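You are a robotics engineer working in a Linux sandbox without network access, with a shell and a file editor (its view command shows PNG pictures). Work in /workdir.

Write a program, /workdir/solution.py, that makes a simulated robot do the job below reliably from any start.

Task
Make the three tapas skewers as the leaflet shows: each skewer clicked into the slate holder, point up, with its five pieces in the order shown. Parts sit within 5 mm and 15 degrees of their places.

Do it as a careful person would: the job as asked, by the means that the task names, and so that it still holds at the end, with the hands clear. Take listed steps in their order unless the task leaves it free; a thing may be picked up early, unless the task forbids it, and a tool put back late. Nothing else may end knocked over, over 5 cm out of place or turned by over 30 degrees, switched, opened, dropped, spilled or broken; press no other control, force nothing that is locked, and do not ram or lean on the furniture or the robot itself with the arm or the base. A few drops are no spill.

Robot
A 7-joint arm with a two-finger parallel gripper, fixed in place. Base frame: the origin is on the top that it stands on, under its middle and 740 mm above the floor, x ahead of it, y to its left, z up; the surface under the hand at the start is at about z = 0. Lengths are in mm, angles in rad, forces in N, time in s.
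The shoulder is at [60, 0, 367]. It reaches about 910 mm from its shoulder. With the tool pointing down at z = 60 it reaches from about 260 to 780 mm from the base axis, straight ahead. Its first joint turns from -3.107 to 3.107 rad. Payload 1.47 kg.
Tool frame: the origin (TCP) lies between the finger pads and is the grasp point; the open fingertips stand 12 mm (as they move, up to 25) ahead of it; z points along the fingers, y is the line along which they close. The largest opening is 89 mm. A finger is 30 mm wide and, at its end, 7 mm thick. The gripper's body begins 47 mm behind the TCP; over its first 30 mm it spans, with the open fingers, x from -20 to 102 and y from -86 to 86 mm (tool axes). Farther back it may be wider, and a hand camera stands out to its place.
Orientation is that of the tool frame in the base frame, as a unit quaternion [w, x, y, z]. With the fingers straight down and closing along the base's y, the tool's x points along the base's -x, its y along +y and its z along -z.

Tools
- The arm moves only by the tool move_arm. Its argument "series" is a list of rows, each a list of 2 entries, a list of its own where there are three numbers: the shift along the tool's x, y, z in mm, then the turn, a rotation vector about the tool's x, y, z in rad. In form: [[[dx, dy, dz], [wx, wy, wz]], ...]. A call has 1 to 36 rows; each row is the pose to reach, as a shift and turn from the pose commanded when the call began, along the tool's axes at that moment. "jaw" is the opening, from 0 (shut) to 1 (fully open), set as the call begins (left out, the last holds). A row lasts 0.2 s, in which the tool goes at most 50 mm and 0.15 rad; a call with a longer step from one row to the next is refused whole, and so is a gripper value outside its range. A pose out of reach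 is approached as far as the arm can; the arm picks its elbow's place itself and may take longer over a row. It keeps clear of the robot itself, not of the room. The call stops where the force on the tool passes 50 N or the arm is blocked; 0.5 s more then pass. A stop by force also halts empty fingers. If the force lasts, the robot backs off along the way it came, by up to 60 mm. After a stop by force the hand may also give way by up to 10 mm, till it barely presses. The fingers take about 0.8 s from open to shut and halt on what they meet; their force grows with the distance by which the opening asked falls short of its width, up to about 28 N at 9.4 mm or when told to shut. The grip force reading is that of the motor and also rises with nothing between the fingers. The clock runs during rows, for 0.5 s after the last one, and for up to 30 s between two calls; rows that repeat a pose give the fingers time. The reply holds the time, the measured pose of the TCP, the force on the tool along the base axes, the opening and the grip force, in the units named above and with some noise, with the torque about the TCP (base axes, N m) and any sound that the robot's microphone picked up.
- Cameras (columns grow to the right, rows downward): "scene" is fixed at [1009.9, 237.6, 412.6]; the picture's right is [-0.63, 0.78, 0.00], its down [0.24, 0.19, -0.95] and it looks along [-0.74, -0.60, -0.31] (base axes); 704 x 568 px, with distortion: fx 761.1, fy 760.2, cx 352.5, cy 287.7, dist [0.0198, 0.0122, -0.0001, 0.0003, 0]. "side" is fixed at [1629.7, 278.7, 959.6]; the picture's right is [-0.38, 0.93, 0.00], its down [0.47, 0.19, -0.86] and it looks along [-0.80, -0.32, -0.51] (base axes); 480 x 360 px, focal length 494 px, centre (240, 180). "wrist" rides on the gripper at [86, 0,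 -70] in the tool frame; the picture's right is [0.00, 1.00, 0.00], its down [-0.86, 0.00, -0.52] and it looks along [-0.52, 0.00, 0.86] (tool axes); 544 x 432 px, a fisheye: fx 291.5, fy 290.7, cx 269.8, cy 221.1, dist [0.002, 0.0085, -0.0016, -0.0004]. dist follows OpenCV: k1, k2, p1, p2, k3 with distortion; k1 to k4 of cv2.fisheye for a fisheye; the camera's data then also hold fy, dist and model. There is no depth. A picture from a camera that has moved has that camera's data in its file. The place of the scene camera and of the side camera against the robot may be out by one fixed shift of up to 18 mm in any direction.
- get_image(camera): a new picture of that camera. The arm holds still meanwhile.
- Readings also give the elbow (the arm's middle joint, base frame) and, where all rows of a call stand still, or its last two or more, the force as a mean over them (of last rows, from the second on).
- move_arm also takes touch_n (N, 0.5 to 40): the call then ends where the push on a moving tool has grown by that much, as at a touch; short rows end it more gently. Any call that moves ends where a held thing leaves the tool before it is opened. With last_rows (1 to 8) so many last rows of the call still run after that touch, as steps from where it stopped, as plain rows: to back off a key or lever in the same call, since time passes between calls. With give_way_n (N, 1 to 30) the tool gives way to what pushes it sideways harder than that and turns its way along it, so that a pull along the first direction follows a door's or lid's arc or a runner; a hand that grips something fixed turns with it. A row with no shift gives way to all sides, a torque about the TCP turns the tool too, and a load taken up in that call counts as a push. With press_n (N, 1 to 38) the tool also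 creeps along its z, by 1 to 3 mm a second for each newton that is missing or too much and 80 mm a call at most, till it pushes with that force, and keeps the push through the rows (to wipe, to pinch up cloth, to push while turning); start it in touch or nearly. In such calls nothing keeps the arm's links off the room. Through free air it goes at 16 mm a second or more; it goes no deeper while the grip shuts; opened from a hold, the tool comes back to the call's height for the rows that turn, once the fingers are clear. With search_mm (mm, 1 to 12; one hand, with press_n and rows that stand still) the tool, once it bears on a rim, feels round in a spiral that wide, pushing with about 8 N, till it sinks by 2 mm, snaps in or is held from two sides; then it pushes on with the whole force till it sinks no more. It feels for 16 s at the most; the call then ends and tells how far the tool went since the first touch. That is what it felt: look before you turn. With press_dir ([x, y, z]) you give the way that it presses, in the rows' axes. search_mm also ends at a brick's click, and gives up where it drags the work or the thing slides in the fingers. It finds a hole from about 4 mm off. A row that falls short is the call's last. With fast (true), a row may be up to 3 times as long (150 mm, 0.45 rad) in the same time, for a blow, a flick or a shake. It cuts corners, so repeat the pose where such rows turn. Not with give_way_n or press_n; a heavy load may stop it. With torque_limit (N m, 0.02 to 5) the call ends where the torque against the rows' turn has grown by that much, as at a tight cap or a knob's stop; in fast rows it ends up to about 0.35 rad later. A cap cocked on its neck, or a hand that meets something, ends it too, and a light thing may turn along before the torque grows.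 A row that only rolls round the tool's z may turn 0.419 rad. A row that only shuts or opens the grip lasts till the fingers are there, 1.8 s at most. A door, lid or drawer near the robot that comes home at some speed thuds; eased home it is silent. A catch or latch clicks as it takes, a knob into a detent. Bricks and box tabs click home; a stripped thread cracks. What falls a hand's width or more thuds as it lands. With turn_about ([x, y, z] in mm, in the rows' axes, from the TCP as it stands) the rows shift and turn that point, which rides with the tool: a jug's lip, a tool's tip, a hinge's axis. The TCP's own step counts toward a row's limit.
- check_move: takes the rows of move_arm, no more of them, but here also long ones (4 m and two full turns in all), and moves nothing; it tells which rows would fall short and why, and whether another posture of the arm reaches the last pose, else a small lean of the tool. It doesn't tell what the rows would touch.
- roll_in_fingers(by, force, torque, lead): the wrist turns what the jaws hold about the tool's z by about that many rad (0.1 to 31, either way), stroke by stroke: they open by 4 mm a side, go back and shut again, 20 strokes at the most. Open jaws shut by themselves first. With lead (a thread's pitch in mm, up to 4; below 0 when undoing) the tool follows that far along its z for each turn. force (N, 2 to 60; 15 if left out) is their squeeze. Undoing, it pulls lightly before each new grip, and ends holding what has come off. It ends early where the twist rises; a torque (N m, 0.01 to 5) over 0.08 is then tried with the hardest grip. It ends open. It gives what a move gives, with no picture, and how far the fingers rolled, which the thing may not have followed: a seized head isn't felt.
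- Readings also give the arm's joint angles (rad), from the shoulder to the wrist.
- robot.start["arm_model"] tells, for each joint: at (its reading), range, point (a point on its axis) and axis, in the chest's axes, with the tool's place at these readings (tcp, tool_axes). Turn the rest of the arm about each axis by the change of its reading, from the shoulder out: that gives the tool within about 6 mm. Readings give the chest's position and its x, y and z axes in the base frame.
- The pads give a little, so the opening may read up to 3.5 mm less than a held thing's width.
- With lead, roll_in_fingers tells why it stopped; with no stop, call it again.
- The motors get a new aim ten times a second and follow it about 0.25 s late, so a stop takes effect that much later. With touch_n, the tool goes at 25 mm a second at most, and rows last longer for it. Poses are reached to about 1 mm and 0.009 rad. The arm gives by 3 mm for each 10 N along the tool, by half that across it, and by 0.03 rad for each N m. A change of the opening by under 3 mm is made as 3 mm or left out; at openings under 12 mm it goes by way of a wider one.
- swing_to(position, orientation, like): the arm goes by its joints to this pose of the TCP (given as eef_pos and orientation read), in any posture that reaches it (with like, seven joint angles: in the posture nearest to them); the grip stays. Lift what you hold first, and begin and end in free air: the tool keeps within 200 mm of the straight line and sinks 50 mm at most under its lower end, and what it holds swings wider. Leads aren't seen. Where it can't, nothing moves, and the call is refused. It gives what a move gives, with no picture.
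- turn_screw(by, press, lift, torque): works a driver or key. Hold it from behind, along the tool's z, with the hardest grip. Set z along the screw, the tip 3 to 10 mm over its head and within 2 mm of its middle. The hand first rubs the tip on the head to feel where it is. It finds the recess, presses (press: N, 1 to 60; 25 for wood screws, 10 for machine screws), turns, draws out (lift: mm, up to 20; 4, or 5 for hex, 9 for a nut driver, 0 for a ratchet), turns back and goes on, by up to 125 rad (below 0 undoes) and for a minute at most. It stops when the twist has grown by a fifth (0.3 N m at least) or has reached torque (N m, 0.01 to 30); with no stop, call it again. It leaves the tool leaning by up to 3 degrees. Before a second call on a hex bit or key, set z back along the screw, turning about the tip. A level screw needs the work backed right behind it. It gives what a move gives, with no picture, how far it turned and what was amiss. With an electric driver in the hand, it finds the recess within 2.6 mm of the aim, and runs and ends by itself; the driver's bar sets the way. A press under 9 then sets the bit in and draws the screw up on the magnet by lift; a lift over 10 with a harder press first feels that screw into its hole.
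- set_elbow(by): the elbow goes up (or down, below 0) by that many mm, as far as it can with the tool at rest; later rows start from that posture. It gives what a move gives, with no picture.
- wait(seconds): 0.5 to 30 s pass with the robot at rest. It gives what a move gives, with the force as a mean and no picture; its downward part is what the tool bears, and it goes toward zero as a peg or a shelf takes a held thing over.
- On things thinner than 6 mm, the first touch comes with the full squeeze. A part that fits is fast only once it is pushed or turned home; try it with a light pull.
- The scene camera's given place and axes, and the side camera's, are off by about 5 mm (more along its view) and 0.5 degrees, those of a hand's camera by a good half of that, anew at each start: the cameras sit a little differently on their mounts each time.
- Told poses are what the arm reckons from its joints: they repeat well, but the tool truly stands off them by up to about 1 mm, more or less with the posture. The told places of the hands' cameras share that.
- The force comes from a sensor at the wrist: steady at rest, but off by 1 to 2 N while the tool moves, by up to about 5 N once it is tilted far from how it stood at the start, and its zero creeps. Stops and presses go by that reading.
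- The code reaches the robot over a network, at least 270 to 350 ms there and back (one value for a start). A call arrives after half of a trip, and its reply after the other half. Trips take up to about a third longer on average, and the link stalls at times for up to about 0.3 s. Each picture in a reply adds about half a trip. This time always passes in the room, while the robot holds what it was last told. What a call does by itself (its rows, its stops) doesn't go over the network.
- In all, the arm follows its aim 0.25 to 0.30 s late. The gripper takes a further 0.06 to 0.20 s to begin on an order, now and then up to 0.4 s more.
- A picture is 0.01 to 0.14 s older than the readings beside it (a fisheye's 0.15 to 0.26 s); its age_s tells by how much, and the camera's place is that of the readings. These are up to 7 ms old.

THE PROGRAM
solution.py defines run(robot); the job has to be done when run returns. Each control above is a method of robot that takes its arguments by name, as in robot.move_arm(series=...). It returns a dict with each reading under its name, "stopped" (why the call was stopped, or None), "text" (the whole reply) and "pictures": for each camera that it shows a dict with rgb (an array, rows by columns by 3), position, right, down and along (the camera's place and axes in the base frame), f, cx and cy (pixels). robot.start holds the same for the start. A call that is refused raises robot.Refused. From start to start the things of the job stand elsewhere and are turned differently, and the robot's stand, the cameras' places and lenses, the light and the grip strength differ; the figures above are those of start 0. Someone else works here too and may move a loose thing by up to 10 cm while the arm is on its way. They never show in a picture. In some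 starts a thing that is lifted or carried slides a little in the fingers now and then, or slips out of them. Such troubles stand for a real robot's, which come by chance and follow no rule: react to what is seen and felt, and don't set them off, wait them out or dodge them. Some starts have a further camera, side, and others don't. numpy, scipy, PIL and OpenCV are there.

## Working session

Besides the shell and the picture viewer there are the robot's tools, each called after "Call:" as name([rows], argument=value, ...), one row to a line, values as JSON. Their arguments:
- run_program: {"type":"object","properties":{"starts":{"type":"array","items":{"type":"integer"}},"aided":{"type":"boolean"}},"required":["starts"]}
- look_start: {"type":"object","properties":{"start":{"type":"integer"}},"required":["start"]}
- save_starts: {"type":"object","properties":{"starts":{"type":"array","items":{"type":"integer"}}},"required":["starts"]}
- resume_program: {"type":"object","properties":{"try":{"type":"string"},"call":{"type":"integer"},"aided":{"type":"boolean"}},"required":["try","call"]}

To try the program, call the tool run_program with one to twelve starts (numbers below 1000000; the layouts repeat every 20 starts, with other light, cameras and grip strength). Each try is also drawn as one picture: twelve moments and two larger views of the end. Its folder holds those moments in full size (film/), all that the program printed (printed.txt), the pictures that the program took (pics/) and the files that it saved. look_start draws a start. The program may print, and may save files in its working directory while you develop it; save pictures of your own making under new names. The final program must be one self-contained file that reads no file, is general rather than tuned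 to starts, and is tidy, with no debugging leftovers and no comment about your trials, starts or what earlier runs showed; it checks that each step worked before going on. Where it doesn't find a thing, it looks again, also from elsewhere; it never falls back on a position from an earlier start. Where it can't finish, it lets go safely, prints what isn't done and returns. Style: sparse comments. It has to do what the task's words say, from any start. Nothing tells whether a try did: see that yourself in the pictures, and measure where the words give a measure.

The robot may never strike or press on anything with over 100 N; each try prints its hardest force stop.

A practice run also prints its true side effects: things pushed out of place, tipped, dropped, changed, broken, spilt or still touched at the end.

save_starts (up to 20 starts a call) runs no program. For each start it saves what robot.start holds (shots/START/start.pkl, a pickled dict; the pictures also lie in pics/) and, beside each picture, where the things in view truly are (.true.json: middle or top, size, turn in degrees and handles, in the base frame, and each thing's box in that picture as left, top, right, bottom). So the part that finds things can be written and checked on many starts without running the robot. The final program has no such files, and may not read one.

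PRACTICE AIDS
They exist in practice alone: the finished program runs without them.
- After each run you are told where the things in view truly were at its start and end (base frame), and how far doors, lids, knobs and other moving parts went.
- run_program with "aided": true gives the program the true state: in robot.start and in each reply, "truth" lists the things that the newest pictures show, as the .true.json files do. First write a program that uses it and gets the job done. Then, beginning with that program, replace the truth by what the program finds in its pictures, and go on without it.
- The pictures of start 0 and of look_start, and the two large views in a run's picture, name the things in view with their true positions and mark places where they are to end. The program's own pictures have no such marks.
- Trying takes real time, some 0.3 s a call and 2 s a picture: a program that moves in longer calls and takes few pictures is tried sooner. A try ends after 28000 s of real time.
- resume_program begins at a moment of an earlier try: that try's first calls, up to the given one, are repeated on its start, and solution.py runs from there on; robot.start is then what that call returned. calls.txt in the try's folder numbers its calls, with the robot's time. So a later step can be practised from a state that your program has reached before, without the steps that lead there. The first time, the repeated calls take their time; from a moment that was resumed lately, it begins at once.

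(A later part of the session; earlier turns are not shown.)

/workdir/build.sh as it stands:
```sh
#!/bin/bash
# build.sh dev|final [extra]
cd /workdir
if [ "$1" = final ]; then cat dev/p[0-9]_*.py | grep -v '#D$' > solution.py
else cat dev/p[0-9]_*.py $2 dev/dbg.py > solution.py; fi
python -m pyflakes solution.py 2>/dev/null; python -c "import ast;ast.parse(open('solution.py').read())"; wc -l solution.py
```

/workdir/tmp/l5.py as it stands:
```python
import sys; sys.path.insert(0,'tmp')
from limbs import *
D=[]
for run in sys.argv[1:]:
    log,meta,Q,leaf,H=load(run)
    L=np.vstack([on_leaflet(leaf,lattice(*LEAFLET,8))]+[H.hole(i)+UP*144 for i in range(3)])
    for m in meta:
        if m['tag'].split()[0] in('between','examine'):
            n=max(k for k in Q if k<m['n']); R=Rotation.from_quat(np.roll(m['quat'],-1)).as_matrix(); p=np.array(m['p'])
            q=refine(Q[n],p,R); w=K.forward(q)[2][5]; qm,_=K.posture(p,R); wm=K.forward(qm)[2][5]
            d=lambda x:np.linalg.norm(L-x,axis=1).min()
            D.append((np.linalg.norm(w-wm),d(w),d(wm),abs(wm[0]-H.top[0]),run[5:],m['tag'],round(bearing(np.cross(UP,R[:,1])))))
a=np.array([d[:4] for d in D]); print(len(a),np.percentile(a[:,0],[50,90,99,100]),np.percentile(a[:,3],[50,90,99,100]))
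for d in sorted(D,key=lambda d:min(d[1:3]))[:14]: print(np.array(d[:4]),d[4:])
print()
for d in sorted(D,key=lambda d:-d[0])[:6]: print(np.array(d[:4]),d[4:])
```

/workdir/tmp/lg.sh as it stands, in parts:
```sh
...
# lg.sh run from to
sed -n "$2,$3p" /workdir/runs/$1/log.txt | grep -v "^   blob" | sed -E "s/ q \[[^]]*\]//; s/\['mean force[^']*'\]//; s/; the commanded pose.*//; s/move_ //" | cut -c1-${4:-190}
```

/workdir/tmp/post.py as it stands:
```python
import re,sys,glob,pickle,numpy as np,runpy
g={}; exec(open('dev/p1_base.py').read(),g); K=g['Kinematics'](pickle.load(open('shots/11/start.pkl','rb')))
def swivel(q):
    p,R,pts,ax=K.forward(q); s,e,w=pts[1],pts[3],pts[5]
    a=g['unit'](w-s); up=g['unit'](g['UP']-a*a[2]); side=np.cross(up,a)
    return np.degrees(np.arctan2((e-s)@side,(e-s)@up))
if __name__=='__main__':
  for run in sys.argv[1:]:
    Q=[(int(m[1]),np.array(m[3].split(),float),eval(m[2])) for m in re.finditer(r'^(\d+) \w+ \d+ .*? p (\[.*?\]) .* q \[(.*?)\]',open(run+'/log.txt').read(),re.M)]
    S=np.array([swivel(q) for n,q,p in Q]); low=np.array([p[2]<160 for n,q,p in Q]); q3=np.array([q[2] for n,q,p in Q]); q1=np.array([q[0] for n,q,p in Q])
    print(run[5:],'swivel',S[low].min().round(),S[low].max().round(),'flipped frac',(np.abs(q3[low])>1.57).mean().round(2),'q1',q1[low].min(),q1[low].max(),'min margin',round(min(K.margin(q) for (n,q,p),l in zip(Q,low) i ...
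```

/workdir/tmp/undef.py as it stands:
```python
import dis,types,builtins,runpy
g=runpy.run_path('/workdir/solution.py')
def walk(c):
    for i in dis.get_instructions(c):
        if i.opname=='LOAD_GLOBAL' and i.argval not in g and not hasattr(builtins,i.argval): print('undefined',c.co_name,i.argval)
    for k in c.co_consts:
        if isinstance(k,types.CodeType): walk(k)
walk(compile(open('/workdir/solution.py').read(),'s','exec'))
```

Call:
run_program(starts=[28,27,36,37,39,31], aided=true)

```text
start 28: the program ran to its end; ended at 694 s after 358 calls; force stops 0; side effects: none; picture: runs/038_start28/film.png
truly, at the start (base frame, mm): slate skewer holder middle [275.0, -280.0, 16.0], turned 180.0 degrees; gherkin chunk middle [248.0, -411.0, 8.0], turned -125.0 degrees; pearl onion middle [471.0, -172.0, 14.0], turned 180.0 degrees; cherry tomato middle [82.0, -356.0, 16.0], turned 165.0 degrees; black olive middle [473.0, -235.0, 15.0], turned 180.0 degrees; green olive middle [342.0, -392.0, 13.0], turned 42.0 degrees; chorizo slice middle [77.0, -245.0, 10.0], turned 180.0 degrees; cheese cube middle [71.0, -180.0, 12.0], turned 180.0 degrees; green olive middle [545.0, -300.0, 17.0], turned -163.0 degrees; cheese cube middle [3.0, -180.0, 12.0], turned -163.0 degrees; cherry tomato middle [10.0, -380.0, 16.0], turned -163.0 degrees; chorizo slice middle [9.0, -245.0, 10.0], turned -163.0 degrees; pearl onion middle [539.0, -172.0, 14.0], turned -163.0 degrees; gherkin chunk middle [11.0, -315.0, 12.0], turned -163.0 degrees; green olive middle [609.0, -300.0, 17.0], turned -146.0 degrees; black olive middle [547.0, -235.0, 15.0], turned -163.0 degrees
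truly, at the end (base frame, mm): slate skewer holder middle [275.0, -280.0, 16.0], turned 180.0 degrees; gherkin chunk middle [204.0, -280.0, 94.0], turned -23.0 degrees; pearl onion middle [344.0, -281.0, 80.0], turned -172.0 degrees; cherry tomato middle [275.0, -279.0, 136.0], turned -158.0 degrees; black olive middle [345.0, -280.0, 125.0], turned 180.0 degrees; green olive middle [345.0, -279.0, 149.0], turned -69.0 degrees; chorizo slice middle [204.0, -281.0, 60.0], turned -70.0 degrees; cheese cube middle [275.0, -279.0, 74.0], turned 180.0 degrees; green olive middle [275.0, -279.0, 95.0], turned -158.0 degrees; cheese cube middle [275.0, -280.0, 116.0], turned -90.0 degrees; cherry tomato middle [344.0, -279.0, 102.0], turned -158.0 degrees; chorizo slice middle [275.0, -280.0, 60.0], turned -94.0 degrees; pearl onion middle [206.0, -280.0, 76.0], turned -158.0 degrees; gherkin chunk middle [345.0, -279.0, 62.0], turned -79.0 degrees; green olive middle [205.0, -279.0, 115.0], turned -136.0 degrees; black olive middle [205.0, -279.0, 139.0], turned -158.0 degrees
Mishap: the cheese is gone from its place

start 27: the program ran to its end; ended at 598 s after 321 calls; force stops 0; side effects: none; picture: runs/038_start27/film.png
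truly, at the start (base frame, mm): slate skewer holder middle [275.0, -280.0, 16.0], turned 180.0 degrees; gherkin chunk middle [229.0, -417.0, 8.0], turned 10.0 degrees; pearl onion middle [471.0, -172.0, 14.0], turned 180.0 degrees; cherry tomato middle [324.0, -411.0, 12.0], turned 55.0 degrees; black olive middle [473.0, -235.0, 15.0], turned 180.0 degrees; green olive middle [475.0, -300.0, 17.0], turned 180.0 degrees; chorizo slice middle [77.0, -245.0, 10.0], turned 180.0 degrees; cheese cube middle [71.0, -180.0, 12.0], turned 180.0 degrees; green olive middle [545.0, -300.0, 17.0], turned -163.0 degrees; cheese cube middle [3.0, -180.0, 12.0], turned -163.0 degrees; cherry tomato middle [10.0, -380.0, 16.0], turned -163.0 degrees; chorizo slice middle [9.0, -245.0, 10.0], turned -163.0 degrees; pearl onion middle [539.0, -172.0, 14.0], turned -163.0 degrees; gherkin chunk middle [11.0, -315.0, 12.0], turned -163.0 degrees; green olive middle [609.0, -300.0, 17.0], turned -146.0 degrees; black olive middle [547.0, -235.0, 15.0], turned -163.0 degrees
truly, at the end (base frame, mm): slate skewer holder middle [275.0, -280.0, 16.0], turned 180.0 degrees; gherkin chunk middle [204.0, -279.0, 94.0], turned 114.0 degrees; pearl onion middle [345.0, -280.0, 80.0], turned 170.0 degrees; cherry tomato middle [274.0, -280.0, 136.0], turned -56.0 degrees; black olive middle [345.0, -280.0, 125.0], turned 180.0 degrees; green olive middle [205.0, -280.0, 115.0], turned 179.0 degrees; chorizo slice middle [275.0, -281.0, 60.0], turned -115.0 degrees; cheese cube middle [274.0, -281.0, 74.0], turned -180.0 degrees; green olive middle [274.0, -279.0, 95.0], turned -157.0 degrees; cheese cube middle [275.0, -280.0, 116.0], turned -180.0 degrees; cherry tomato middle [344.0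, -281.0, 102.0], turned -157.0 degrees; chorizo slice middle [205.0, -281.0, 60.0], turned -94.0 degrees; pearl onion middle [206.0, -281.0, 76.0], turned -157.0 degrees; gherkin chunk middle [346.0, -281.0, 62.0], turned -81.0 degrees; green olive middle [345.0, -279.0, 149.0], turned -136.0 degrees; black olive middle [205.0, -280.0, 139.0], turned -158.0 degrees

start 36: the program ran to its end; ended at 619 s after 315 calls; force stops 0; side effects: none; picture: runs/038_start36/film.png
truly, at the start (base frame, mm): slate skewer holder middle [225.0, -330.0, 16.0], turned 180.0 degrees; gherkin chunk middle [252.0, -442.0, 8.0], turned -96.0 degrees; pearl onion middle [421.0, -222.0, 14.0], turned 180.0 degrees; cherry tomato middle [21.0, -377.0, 16.0], turned -66.0 degrees; black olive middle [423.0, -285.0, 15.0], turned 180.0 degrees; green olive middle [425.0, -350.0, 17.0], turned 180.0 degrees; chorizo slice middle [27.0, -295.0, 10.0], turned 180.0 degrees; cheese cube middle [21.0, -230.0, 12.0], turned 180.0 degrees; green olive middle [495.0, -350.0, 17.0], turned -163.0 degrees; cheese cube middle [-47.0, -230.0, 12.0], turned -163.0 degrees; cherry tomato middle [-40.0, -430.0, 16.0], turned -163.0 degrees; chorizo slice middle [-41.0, -295.0, 10.0], turned -163.0 degrees; pearl onion middle [489.0, -222.0, 14.0], turned -163.0 degrees; gherkin chunk middle [-39.0, -365.0, 12.0], turned -163.0 degrees; green olive middle [559.0, -350.0, 17.0], turned -146.0 degrees; black olive middle [497.0, -285.0, 15.0], turned -163.0 degrees
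truly, at the end (base frame, mm): slate skewer holder middle [225.0, -330.0, 16.0], turned 180.0 degrees; gherkin chunk middle [154.0, -330.0, 94.0], turned -8.0 degrees; pearl onion middle [294.0, -331.0, 80.0], turned -180.0 degrees; cherry tomato middle [294.0, -330.0, 102.0], turned -68.0 degrees; black olive middle [295.0, -330.0, 125.0], turned -180.0 degrees; green olive middle [154.0, -330.0, 115.0], turned 180.0 degrees; chorizo slice middle [225.0, -330.0, 60.0], turned -114.0 degrees; cheese cube middle [224.0, -330.0, 116.0], turned -90.0 degrees; green olive middle [224.0, -329.0, 95.0], turned -157.0 degrees; cheese cube middle [224.0, -331.0, 74.0], turned -90.0 degrees; cherry tomato middle [224.0, -329.0, 136.0], turned -157.0 degrees; chorizo slice middle [155.0, -329.0, 60.0], turned -94.0 degrees; pearl onion middle [154.0, -331.0, 76.0], turned -157.0 degrees; gherkin chunk middle [296.0, -330.0, 62.0], turned -133.0 degrees; green olive middle [294.0, -330.0, 149.0], turned -133.0 degrees; black olive middle [154.0, -330.0, 139.0], turned -158.0 degrees

start 37: the program ran to its end; ended at 775 s after 394 calls; force stops 0; side effects: none; picture: runs/038_start37/film.png
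truly, at the start (base frame, mm): slate skewer holder middle [325.0, -280.0, 16.0], turned 180.0 degrees; gherkin chunk middle [146.0, -333.0, 12.0], turned -112.0 degrees; pearl onion middle [521.0, -172.0, 14.0], turned 180.0 degrees; cherry tomato middle [256.0, -398.0, 12.0], turned -70.0 degrees; black olive middle [523.0, -235.0, 15.0], turned 180.0 degrees; green olive middle [352.0, -399.0, 13.0], turned 41.0 degrees; chorizo slice middle [127.0, -245.0, 10.0], turned 180.0 degrees; cheese cube middle [121.0, -180.0, 12.0], turned 180.0 degrees; green olive middle [595.0, -300.0, 17.0], turned -163.0 degrees; cheese cube middle [53.0, -180.0, 12.0], turned -163.0 degrees; cherry tomato middle [60.0, -380.0, 16.0], turned -163.0 degrees; chorizo slice middle [59.0, -245.0, 10.0], turned -163.0 degrees; pearl onion middle [589.0, -172.0, 14.0], turned -163.0 degrees; gherkin chunk middle [61.0, -315.0, 12.0], turned -163.0 degrees; green olive middle [659.0, -300.0, 17.0], turned -146.0 degrees; black olive middle [597.0, -235.0, 15.0], turned -163.0 degrees
truly, at the end (base frame, mm): slate skewer holder middle [325.0, -280.0, 16.0], turned 180.0 degrees; gherkin chunk middle [395.0, -280.0, 62.0], turned -113.0 degrees; pearl onion middle [255.0, -281.0, 76.0], turned -178.0 degrees; cherry tomato middle [324.0, -280.0, 136.0], turned 40.0 degrees; black olive middle [394.0, -279.0, 125.0], turned -179.0 degrees; green olive middle [394.0, -280.0, 149.0], turned -60.0 degrees; chorizo slice middle [325.0, -280.0, 60.0], turned -141.0 degrees; cheese cube middle [325.0, -280.0, 74.0], turned -180.0 degrees; green olive middle [324.0, -280.0, 95.0], turned -157.0 degrees; cheese cube middle [325.0, -281.0, 116.0], turned 180.0 degrees; cherry tomato middle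 [395.0, -280.0, 102.0], turned -158.0 degrees; chorizo slice middle [256.0, -281.0, 60.0], turned -107.0 degrees; pearl onion middle [395.0, -281.0, 80.0], turned -157.0 degrees; gherkin chunk middle [254.0, -281.0, 94.0], turned 155.0 degrees; green olive middle [254.0, -280.0, 115.0], turned -112.0 degrees; black olive middle [255.0, -280.0, 139.0], turned -158.0 degrees
Mishap: stopped in row 12: the held thing left the tool

start 39: the program ran to its end; ended at 609 s after 317 calls; force stops 0; side effects: none; picture: runs/038_start39/film.png
truly, at the start (base frame, mm): slate skewer holder middle [275.0, -280.0, 16.0], turned 180.0 degrees; gherkin chunk middle [115.0, -398.0, 12.0], turned -141.0 degrees; pearl onion middle [471.0, -172.0, 14.0], turned 180.0 degrees; cherry tomato middle [180.0, -414.0, 12.0], turned -5.0 degrees; black olive middle [473.0, -235.0, 15.0], turned 180.0 degrees; green olive middle [357.0, -390.0, 13.0], turned -72.0 degrees; chorizo slice middle [77.0, -245.0, 10.0], turned 180.0 degrees; cheese cube middle [71.0, -180.0, 12.0], turned 180.0 degrees; green olive middle [545.0, -300.0, 17.0], turned -163.0 degrees; cheese cube middle [3.0, -180.0, 12.0], turned -163.0 degrees; cherry tomato middle [10.0, -380.0, 16.0], turned -163.0 degrees; chorizo slice middle [9.0, -245.0, 10.0], turned -163.0 degrees; pearl onion middle [539.0, -172.0, 14.0], turned -163.0 degrees; gherkin chunk middle [11.0, -315.0, 12.0], turned -163.0 degrees; green olive middle [609.0, -300.0, 17.0], turned -146.0 degrees; black olive middle [547.0, -235.0, 15.0], turned -163.0 degrees
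truly, at the end (base frame, mm): slate skewer holder middle [275.0, -280.0, 16.0], turned -180.0 degrees; gherkin chunk middle [205.0, -281.0, 94.0], turned -40.0 degrees; pearl onion middle [204.0, -281.0, 76.0], turned 180.0 degrees; cherry tomato middle [275.0, -280.0, 136.0], turned 112.0 degrees; black olive middle [204.0, -280.0, 139.0], turned 171.0 degrees; green olive middle [345.0, -279.0, 149.0], turned -17.0 degrees; chorizo slice middle [275.0, -281.0, 60.0], turned -114.0 degrees; cheese cube middle [275.0, -280.0, 74.0], turned 179.0 degrees; green olive middle [274.0, -279.0, 95.0], turned -157.0 degrees; cheese cube middle [274.0, -280.0, 116.0], turned 179.0 degrees; cherry tomato middle [345.0, -279.0, 102.0], turned -158.0 degrees; chorizo slice middle [205.0, -281.0, 60.0], turned -94.0 degrees; pearl onion middle [346.0, -279.0, 80.0], turned -158.0 degrees; gherkin chunk middle [345.0, -280.0, 62.0], turned -79.0 degrees; green olive middle [205.0, -280.0, 115.0], turned -136.0 degrees; black olive middle [345.0, -279.0, 125.0], turned -158.0 degrees

start 31: the program ran to its end; ended at 742 s after 395 calls; force stops 0; side effects: none; picture: runs/038_start31/film.png
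truly, at the start (base frame, mm): slate skewer holder middle [225.0, -280.0, 16.0], turned -180.0 degrees; gherkin chunk middle [61.0, -343.0, 12.0], turned -44.0 degrees; pearl onion middle [421.0, -172.0, 14.0], turned -180.0 degrees; cherry tomato middle [149.0, -395.0, 12.0], turned -21.0 degrees; black olive middle [423.0, -235.0, 15.0], turned -180.0 degrees; green olive middle [209.0, -408.0, 13.0], turned 73.0 degrees; chorizo slice middle [27.0, -245.0, 10.0], turned 180.0 degrees; cheese cube middle [21.0, -180.0, 12.0], turned 180.0 degrees; green olive middle [495.0, -300.0, 17.0], turned -163.0 degrees; cheese cube middle [-47.0, -180.0, 12.0], turned -163.0 degrees; cherry tomato middle [-40.0, -380.0, 16.0], turned -163.0 degrees; chorizo slice middle [-41.0, -245.0, 10.0], turned -163.0 degrees; pearl onion middle [489.0, -172.0, 14.0], turned -163.0 degrees; gherkin chunk middle [-39.0, -315.0, 12.0], turned -163.0 degrees; green olive middle [559.0, -300.0, 17.0], turned -146.0 degrees; black olive middle [497.0, -235.0, 15.0], turned -163.0 degrees
truly, at the end (base frame, mm): slate skewer holder middle [225.0, -280.0, 16.0], turned 180.0 degrees; gherkin chunk middle [295.0, -280.0, 62.0], turned 22.0 degrees; pearl onion middle [156.0, -281.0, 76.0], turned -180.0 degrees; cherry tomato middle [225.0, -280.0, 136.0], turned 77.0 degrees; black olive middle [294.0, -280.0, 125.0], turned 180.0 degrees; green olive middle [295.0, -280.0, 149.0], turned -162.0 degrees; chorizo slice middle [155.0, -280.0, 60.0], turned -113.0 degrees; cheese cube middle [225.0, -281.0, 74.0], turned 179.0 degrees; green olive middle [225.0, -280.0, 95.0], turned -157.0 degrees; cheese cube middle [225.0, -280.0, 116.0], turned 180.0 degrees; cherry tomato middle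 [296.0, -281.0, 102.0], turned -144.0 degrees; chorizo slice middle [225.0, -280.0, 60.0], turned -82.0 degrees; pearl onion middle [296.0, -281.0, 80.0], turned -157.0 degrees; gherkin chunk middle [155.0, -281.0, 94.0], turned -103.0 degrees; green olive middle [155.0, -280.0, 115.0], turned -148.0 degrees; black olive middle [156.0, -280.0, 139.0], turned -157.0 degrees
Mishap: the chorizo is gone from its place
```

```bash
cd /workdir && grep -c leant runs/038*/log.txt | tr '\n' ' '; python tmp/l5.py runs/038* ; python tmp/post.py runs/038*; grep -c swinging runs/038*/log.txt | tr '\n' ' '; for r in 28 37 31; do echo; grep -n -E "MISHAP|DENT|rearrange|aside" runs/038_start$r/log.txt; done
```

```text
runs/038_start27/log.txt:0 runs/038_start28/log.txt:0 runs/038_start31/log.txt:0 runs/038_start36/log.txt:0 runs/038_start37/log.txt:0 runs/038_start39/log.txt:0 106 [10.7 26.8 30.5 30.6] [227.4 372.7 376.9 439.5]
[ 29.9 104.2 127.  155.6] ('038_start28', 'between onion', 90)
[ 13.2 115.5 106.   84.6] ('038_start36', 'between gherkin', 0)
[  1.7 106.6 107.7  90.1] ('038_start31', 'between green olive', -30)
[ 12.1 113.6 123.  151.2] ('038_start37', 'between onion', 90)
[ 13.6 119.8 130.9 159.9] ('038_start36', 'between onion', 90)
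[  6.7 120.5 125.3 111.1] ('038_start28', 'between gherkin', -20)
[  4.5 123.1 120.5 127.4] ('038_start37', 'between green olive', -170)
[  9.8 120.7 128.7 157.7] ('038_start27', 'between onion', 90)
[  7.  125.4 121.4 138.6] ('038_start27', 'between tomato', -160)
[  6.2 131.2 126.4 155.2] ('038_start37', 'between green olive', 90)
[  6.6 133.1 127.7 156.6] ('038_start39', 'between onion', 90)
[ 10.7 139.1 130.2 158.6] ('038_start31', 'between onion', 90)
[  6.  131.4 135.7 131.2] ('038_start27', 'between gherkin', -20)
[ 27.  134.8 147.8 318.3] ('038_start36', 'between tomato', 80)

[ 30.6 238.1 255.  306.4] ('038_start39', 'between chorizo', 30)
[ 30.5 289.1 313.4 373.4] ('038_start39', 'between gherkin', 10)
[ 30.4 236.3 253.2 304. ] ('038_start27', 'between chorizo', 30)
[ 29.9 104.2 127.  155.6] ('038_start28', 'between onion', 90)
[ 28.5 305.7 319.9 373.7] ('038_start27', 'between chorizo', 20)
[ 28.4 301.4 318.3 373.4] ('038_start37', 'between chorizo', 30)
038_start27 swivel -78.0 13.0 flipped frac 0.11 q1 -1.9 1.2 min margin -0.05
038_start28 swivel -36.0 8.0 flipped frac 0.05 q1 -2.4 1.2 min margin -0.05
038_start31 swivel -43.0 13.0 flipped frac 0.04 q1 -2.5 1.0 min margin -0.05
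038_start36 swivel -34.0 13.0 flipped frac 0.0 q1 -2.2 -0.8 min margin -0.05
038_start37 swivel -39.0 65.0 flipped frac 0.06 q1 -2.3 1.2 min margin -0.05
038_start39 swivel -38.0 16.0 flipped frac 0.1 q1 -1.9 1.1 min margin -0.05
runs/038_start27/log.txt:5 runs/038_start28/log.txt:4 runs/038_start31/log.txt:10 runs/038_start36/log.txt:2 runs/038_start37/log.txt:5 runs/038_start39/log.txt:4 
184:DENT [0.1, 0.1, 0.1]
226:DENT [1.0, 0.3, 0.7]
448:MISHAP the cheese is gone from its place

477:MISHAP stopped in row 12: the held thing left the tool
536:## rearrange green olive -4 -12 -12 4.6
543:## aside green olive [ 524.5 -189.9   16. ] 60 -12
566:## rearrange green olive 63 -12 65 9.6
574:## aside green olive [ 524.5 -189.9   18. ] -80 65

179:DENT [0.5, 0.8, 0.4]
216:MISHAP the chorizo is gone from its place
267:DENT [0.6, 0.6, 0.3]
285:DENT [1.3, 0.5, 0.5]
303:DENT [1.1, 0.3, 0.3]
321:DENT [0.0, 0.3, 0.4]
```

```bash
cd /workdir && sed -n 160,345p runs/038_start31/log.txt | grep -E "^grasp|jaw|DENT|MISHAP|^seen|in hand|hover" | sed -E "s/ q \[[^]]*\]//; s/\['mean force[^']*'\]//; s/; the commanded pose.*//; s/move_ //; s/ F \[[^]]*\]//" | cut -c1-130
```

```text
95 2 {'jaw': 0.4} t 181.6 p [294.5, -285.7, 87.6] o 36.0 0.1  
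grasp [  27.1 -244.6   10.2] 20 46 2.5 12.6
98 16 {'jaw': 0.52} t 188.4 p [22.5, -245.6, 80.4] o 46.0 0.1  
seen chorizo [  27.  -244.1   10.2] [0.7, 0.72, 0.5, 1.6]
seen [  27.2 -245.1   10.2] [0.71, 0.71, 0.45, 1.3]
103 2 {'jaw': 0.31} t 194.9 p [22.6, -246.1, 36.2] o 28.5 0.5  
104 2 {'jaw': 0.31} t 196.1 p [22.5, -246.1, 36.2] o 28.5 0.8  
105 2 {'jaw': 0.31} t 197.3 p [22.5, -246.1, 36.2] o 28.0 0.4  
DENT [0.5, 0.8, 0.4]
106 2 {'jaw': 0.43} t 199.0 p [22.5, -246.1, 36.2] o 38.0 0.1  
grasp [ -40.7 -244.2   10.2] 10 46 2.5 11.0
108 8 {'jaw': 0.52} t 204.1 p [-46.1, -244.9, 80.3] o 46.0 0.0  
seen chorizo [ -40.8 -244.4   10.2] [0.69, 0.72, 0.48, 1.7]
seen [ -41.  -245.1   10.2] [0.7, 0.7, 0.5, 1.47]
113 2 {'jaw': 0.31} t 210.2 p [-45.9, -245.4, 35.8] o 28.0 1.2  
114 2 {'jaw': 0.31} t 211.5 p [-45.9, -245.4, 35.8] o 28.0 2.1  
115 2 {'jaw': 0.31} t 212.7 p [-45.9, -245.4, 35.8] o 28.0 1.5  
## hover chorizo 1
in hand [ 0.3 -0.2  0. ] [0.53, 0.68, 0.57, 2.87]
120 2 {'jaw': 0.47} t 227.2 p [224.2, -285.1, 87.9] o 42.0 0.0  
grasp [  27.5 -244.3   10.2] -230 46 2.5 0.6
125 12 {'jaw': 0.52} t 241.4 p [31.4, -248.1, 80.2] o 46.0 0.0  
seen None [  31.4 -246.1   10.2] [-1.04, 0.03, 0.02, 8.94]
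MISHAP the chorizo is gone from its place
128 2 {'jaw': 1.0} t 246.1 p [30.4, -247.5, 355.0] o 88.8 0.0  
grasp [  20.  -320.    10.7] 30 46 2.5 12.8
144 17 {'jaw': 0.52} t 286.4 p [15.6, -322.5, 81.5] o 46.0 0.1  
seen chorizo [  19.6 -320.3   10.7] [0.72, 0.73, 0.5, 1.51]
seen [  19.7 -320.6   10.7] [0.68, 0.72, 0.44, 1.59]
149 2 {'jaw': 0.31} t 292.6 p [14.8, -323.1, 36.6] o 28.5 0.6  
150 2 {'jaw': 0.31} t 293.8 p [14.8, -323.1, 36.6] o 28.5 0.6  
151 2 {'jaw': 0.31} t 295.0 p [14.8, -323.1, 36.6] o 28.5 0.3  
DENT [0.6, 0.6, 0.3]
152 2 {'jaw': 0.43} t 296.4 p [14.8, -323.1, 36.6] o 38.0 0.0  
grasp [  19.5 -320.2   10.7] 120 46 2.5 12.3
155 21 {'jaw': 0.52} t 306.0 p [22.7, -324.7, 80.9] o 46.0 0.1  
seen chorizo [  19.6 -320.6   10.7] [0.74, 0.73, 0.46, 1.26]
seen [  19.7 -321.1   10.7] [0.69, 0.68, 0.47, 1.35]
160 2 {'jaw': 0.31} t 311.9 p [21.7, -324.8, 36.4] o 27.5 1.3  
161 2 {'jaw': 0.31} t 313.1 p [21.7, -324.9, 36.4] o 27.5 0.5  
162 2 {'jaw': 0.31} t 314.4 p [21.7, -324.9, 36.4] o 27.5 0.5  
DENT [1.3, 0.5, 0.5]
163 2 {'jaw': 0.43} t 315.8 p [21.7, -324.8, 36.4] o 38.5 0.0  
grasp [  19.5 -320.6   10.7] 30 46 2.5 -12.2
166 11 {'jaw': 0.52} t 324.8 p [14.9, -323.5, 81.5] o 46.5 0.1  
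seen chorizo [  19.8 -319.8   10.7] [0.71, 0.73, 0.49, 1.57]
seen [  19.8 -320.7   10.7] [0.68, 0.71, 0.46, 1.53]
171 2 {'jaw': 0.31} t 331.0 p [15.1, -321.8, 35.9] o 27.5 1.1  
172 2 {'jaw': 0.31} t 332.2 p [15.1, -321.8, 35.9] o 27.5 0.3  
173 2 {'jaw': 0.31} t 333.5 p [15.1, -321.8, 35.9] o 27.5 0.3  
DENT [1.1, 0.3, 0.3]
174 2 {'jaw': 0.43} t 334.9 p [15.1, -321.7, 35.8] o 37.5 0.1  
grasp [  19.8 -319.8   10.7] 120 46 2.5 -12.8
177 21 {'jaw': 0.52} t 344.4 p [22.6, -323.8, 81.0] o 45.5 0.0  
seen chorizo [  19.4 -320.1   10.7] [0.74, 0.73, 0.47, 1.22]
seen [  19.2 -320.1   10.7] [0.63, 0.68, 0.44, 1.64]
182 2 {'jaw': 0.31} t 350.9 p [21.9, -324.8, 36.6] o 27.5 0.0 stopped in row 2: the held thing left the tool
183 2 {'jaw': 0.31} t 352.1 p [21.9, -324.7, 36.6] o 27.5 0.3  
184 2 {'jaw': 0.31} t 353.3 p [21.9, -324.7, 36.6] o 27.5 0.4  
DENT [0.0, 0.3, 0.4]
185 2 {'jaw': 0.43} t 355.0 p [21.9, -324.7, 36.6] o 37.5 0.0  
grasp [  19.5 -320.1   10.7] 30 46 2.5 -37.2
188 11 {'jaw': 0.52} t 364.0 p [14.8, -322.6, 80.6] o 45.5 0.1  
seen chorizo [  19.2 -318.9   10.7] [0.71, 0.73, 0.5, 1.63]
seen [  19.3 -319.8   10.7] [0.71, 0.72, 0.47, 1.42]
193 2 {'jaw': 0.3} t 370.2 p [14.9, -321.5, 36.6] o 27.2 1.4  
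194 2 {'jaw': 0.3} t 371.4 p [14.9, -321.5, 36.6] o 27.2 0.9  
195 2 {'jaw': 0.3} t 372.6 p [14.9, -321.5, 36.6] o 27.2 0.9  
## hover chorizo 2
in hand [0.2 0.2 0. ] [0.53, 0.65, 0.59, 2.77]
```

```bash
cd /workdir && cat tmp/grips.py | head -30; python tmp/grips.py runs/038* runs/037* 2>&1 | head -40
```

```text
import re,sys,glob,collections
R=collections.defaultdict(list)
for run in sys.argv[1:]:
    L=open(f'runs/{run}/log.txt').read().split('\n'); i=0
    while i<len(L):
        if L[i].startswith('## between'):
            kind=L[i][11:]; seq=[]; j=i+1
            while j<len(L) and not L[j].startswith('## between') and not L[j].startswith('## check') and not L[j].startswith('## look'):
                m=re.match(r"\d+ move_ (\d+) (\{.*?\})? ?t .* o ([\d.]+) ([\d.]+) q \[[^]]*\] (.*)",L[j])
                if m:
                    o,f=float(m[3]),float(m[4]); 
                    if 'jaw' in (m[2] or ''):
                        if f>0.15 or o<float({'tomato':27,'chorizo':31,'onion':25,'gherkin':25,'cheese':21,'green olive':23,'black olive':21}[kind]): seq.append(f"{o}/{f}{'!' if 'left' in m[5] else ''}")
                    elif int(m[1])>3: seq.append(f"[{o}/{f}{'!' if 'left' in m[5] else ''}]")
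                j+=1
            R[kind].append((run[-2:],seq[:-1]))
        i+=1
for k,v in R.items():
    print(k)
    for r,s in v: print('  ',r,' '.join(s))
Traceback (most recent call last):
  File "/workdir/tmp/grips.py", line 4, in <module>
    L=open(f'runs/{run}/log.txt').read().split('\n'); i=0
      ~~~~^^^^^^^^^^^^^^^^^^^^^^^
FileNotFoundError: [Errno 2] No such file or directory: 'runs/runs/038_start27/log.txt'
```

```bash
cd /workdir && python tmp/grips.py $(cd runs; ls -d 038* 037*) | sed -n '/^chorizo/,/^[a-z]/p' | head -50; cp -r dev tmp/dev_v6; ./build.sh final; python tmp/undef.py; awk 'length>120' solution.py; grep -n -E "note\(|tag\(" solution.py
```

```text
chorizo
   20 27.5/1.3 27.5/0.8 27.5/1.0 [27.5/0.6] [27.5/0.9]
   20 [45.6/0.1] [88.7/0.0] [88.7/0.1] [88.7/0.0] [88.7/0.1] [88.7/0.0] [88.7/0.1]
   20 28.6/1.2 28.6/1.2 28.6/1.0 [28.6/1.3] [28.6/1.2]
   21 26.9/2.4 26.9/1.5 26.9/2.1 [26.9/2.0] [26.9/1.8]
   21 29.0/3.3! 28.3/1.5 28.3/1.4 [28.3/1.8] [28.3/2.0]
   27 28.1/0.0! 28.5/0.6 28.5/0.6
   27 28.1/1.5 28.1/2.1 28.1/1.7 [28.1/1.8] [28.1/1.9]
   27 27.8/0.7 27.8/0.5 27.8/0.9 [27.8/0.7] [27.8/1.2]
   28 22.0/6.5! 28.0/0.1
   28 27.5/2.4 27.5/2.4 27.5/2.6 [27.5/0.0!] 88.8/0.2 [88.8/0.1] [88.8/0.1] [88.8/0.1] [88.8/0.1] [88.8/0.1] [88.8/0.1]
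   28 28.5/0.9 28.5/1.1 28.5/0.9 [28.5/1.0] [28.5/0.5]
   28 27.5/0.5 27.5/0.5 27.5/1.5 [27.5/1.1] [27.5/1.2]
   34 25.2/18.5 28.1/2.4! 27.8/0.6 [27.8/1.1] [27.8/1.1]
   34 28.5/1.1 28.5/1.1 28.5/1.6 [28.5/1.6] [28.5/1.4]
   35 28.4/1.3 28.4/1.5 28.4/1.0 [28.4/1.5] [28.4/1.7]
   35 27.6/1.9 27.6/1.5 27.6/1.2 [27.6/1.4] [27.6/1.3] 41.6/0.2
   27 28.1/0.0! 28.5/0.9 28.5/1.1 [28.5/0.6] [28.5/0.1]
   27 28.1/2.2 28.1/1.9 28.1/1.7 [28.1/1.9] [28.1/1.2]
   28 28.0/0.1! 28.0/0.1
   28 28.0/2.5 28.0/2.6 28.0/2.5 [28.0/1.9] [28.0/2.1]
   28 28.0/1.0 28.0/0.3
   28 27.5/1.1 27.5/1.4 27.2/1.3 [27.5/0.6] [27.2/0.5]
   31 28.5/0.5 28.5/0.8
   31 28.0/1.2 28.0/2.1 28.0/1.5 [28.0/1.9] [28.0/1.6]
   31 28.5/0.6 28.5/0.6
   31 27.5/1.3 27.5/0.5
   31 27.5/1.1 27.5/0.3
   31 27.5/0.0! 27.5/0.3
   31 27.2/1.4 27.2/0.9 27.2/0.9 [27.2/1.0] [27.2/1.0]
   36 28.0/0.0! 28.5/0.6 28.5/0.9 [28.5/0.6] [28.5/1.3]
   36 28.0/1.9 28.0/1.6 28.0/2.0 [28.0/1.9] [28.0/2.3]
   37 28.3/1.5 28.3/1.4 28.3/1.4 [28.3/1.4] [28.3/1.2]
   37 28.0/1.6 28.0/0.9 28.0/1.0 [28.0/1.2] [28.0/2.0]
   39 26.9/1.6 26.9/0.9 26.9/1.4 [26.9/1.2] [26.9/1.3]
   39 27.6/1.6 27.6/2.6 27.6/2.3 [27.6/2.6] [27.6/1.8]
onion
1413 solution.py
```

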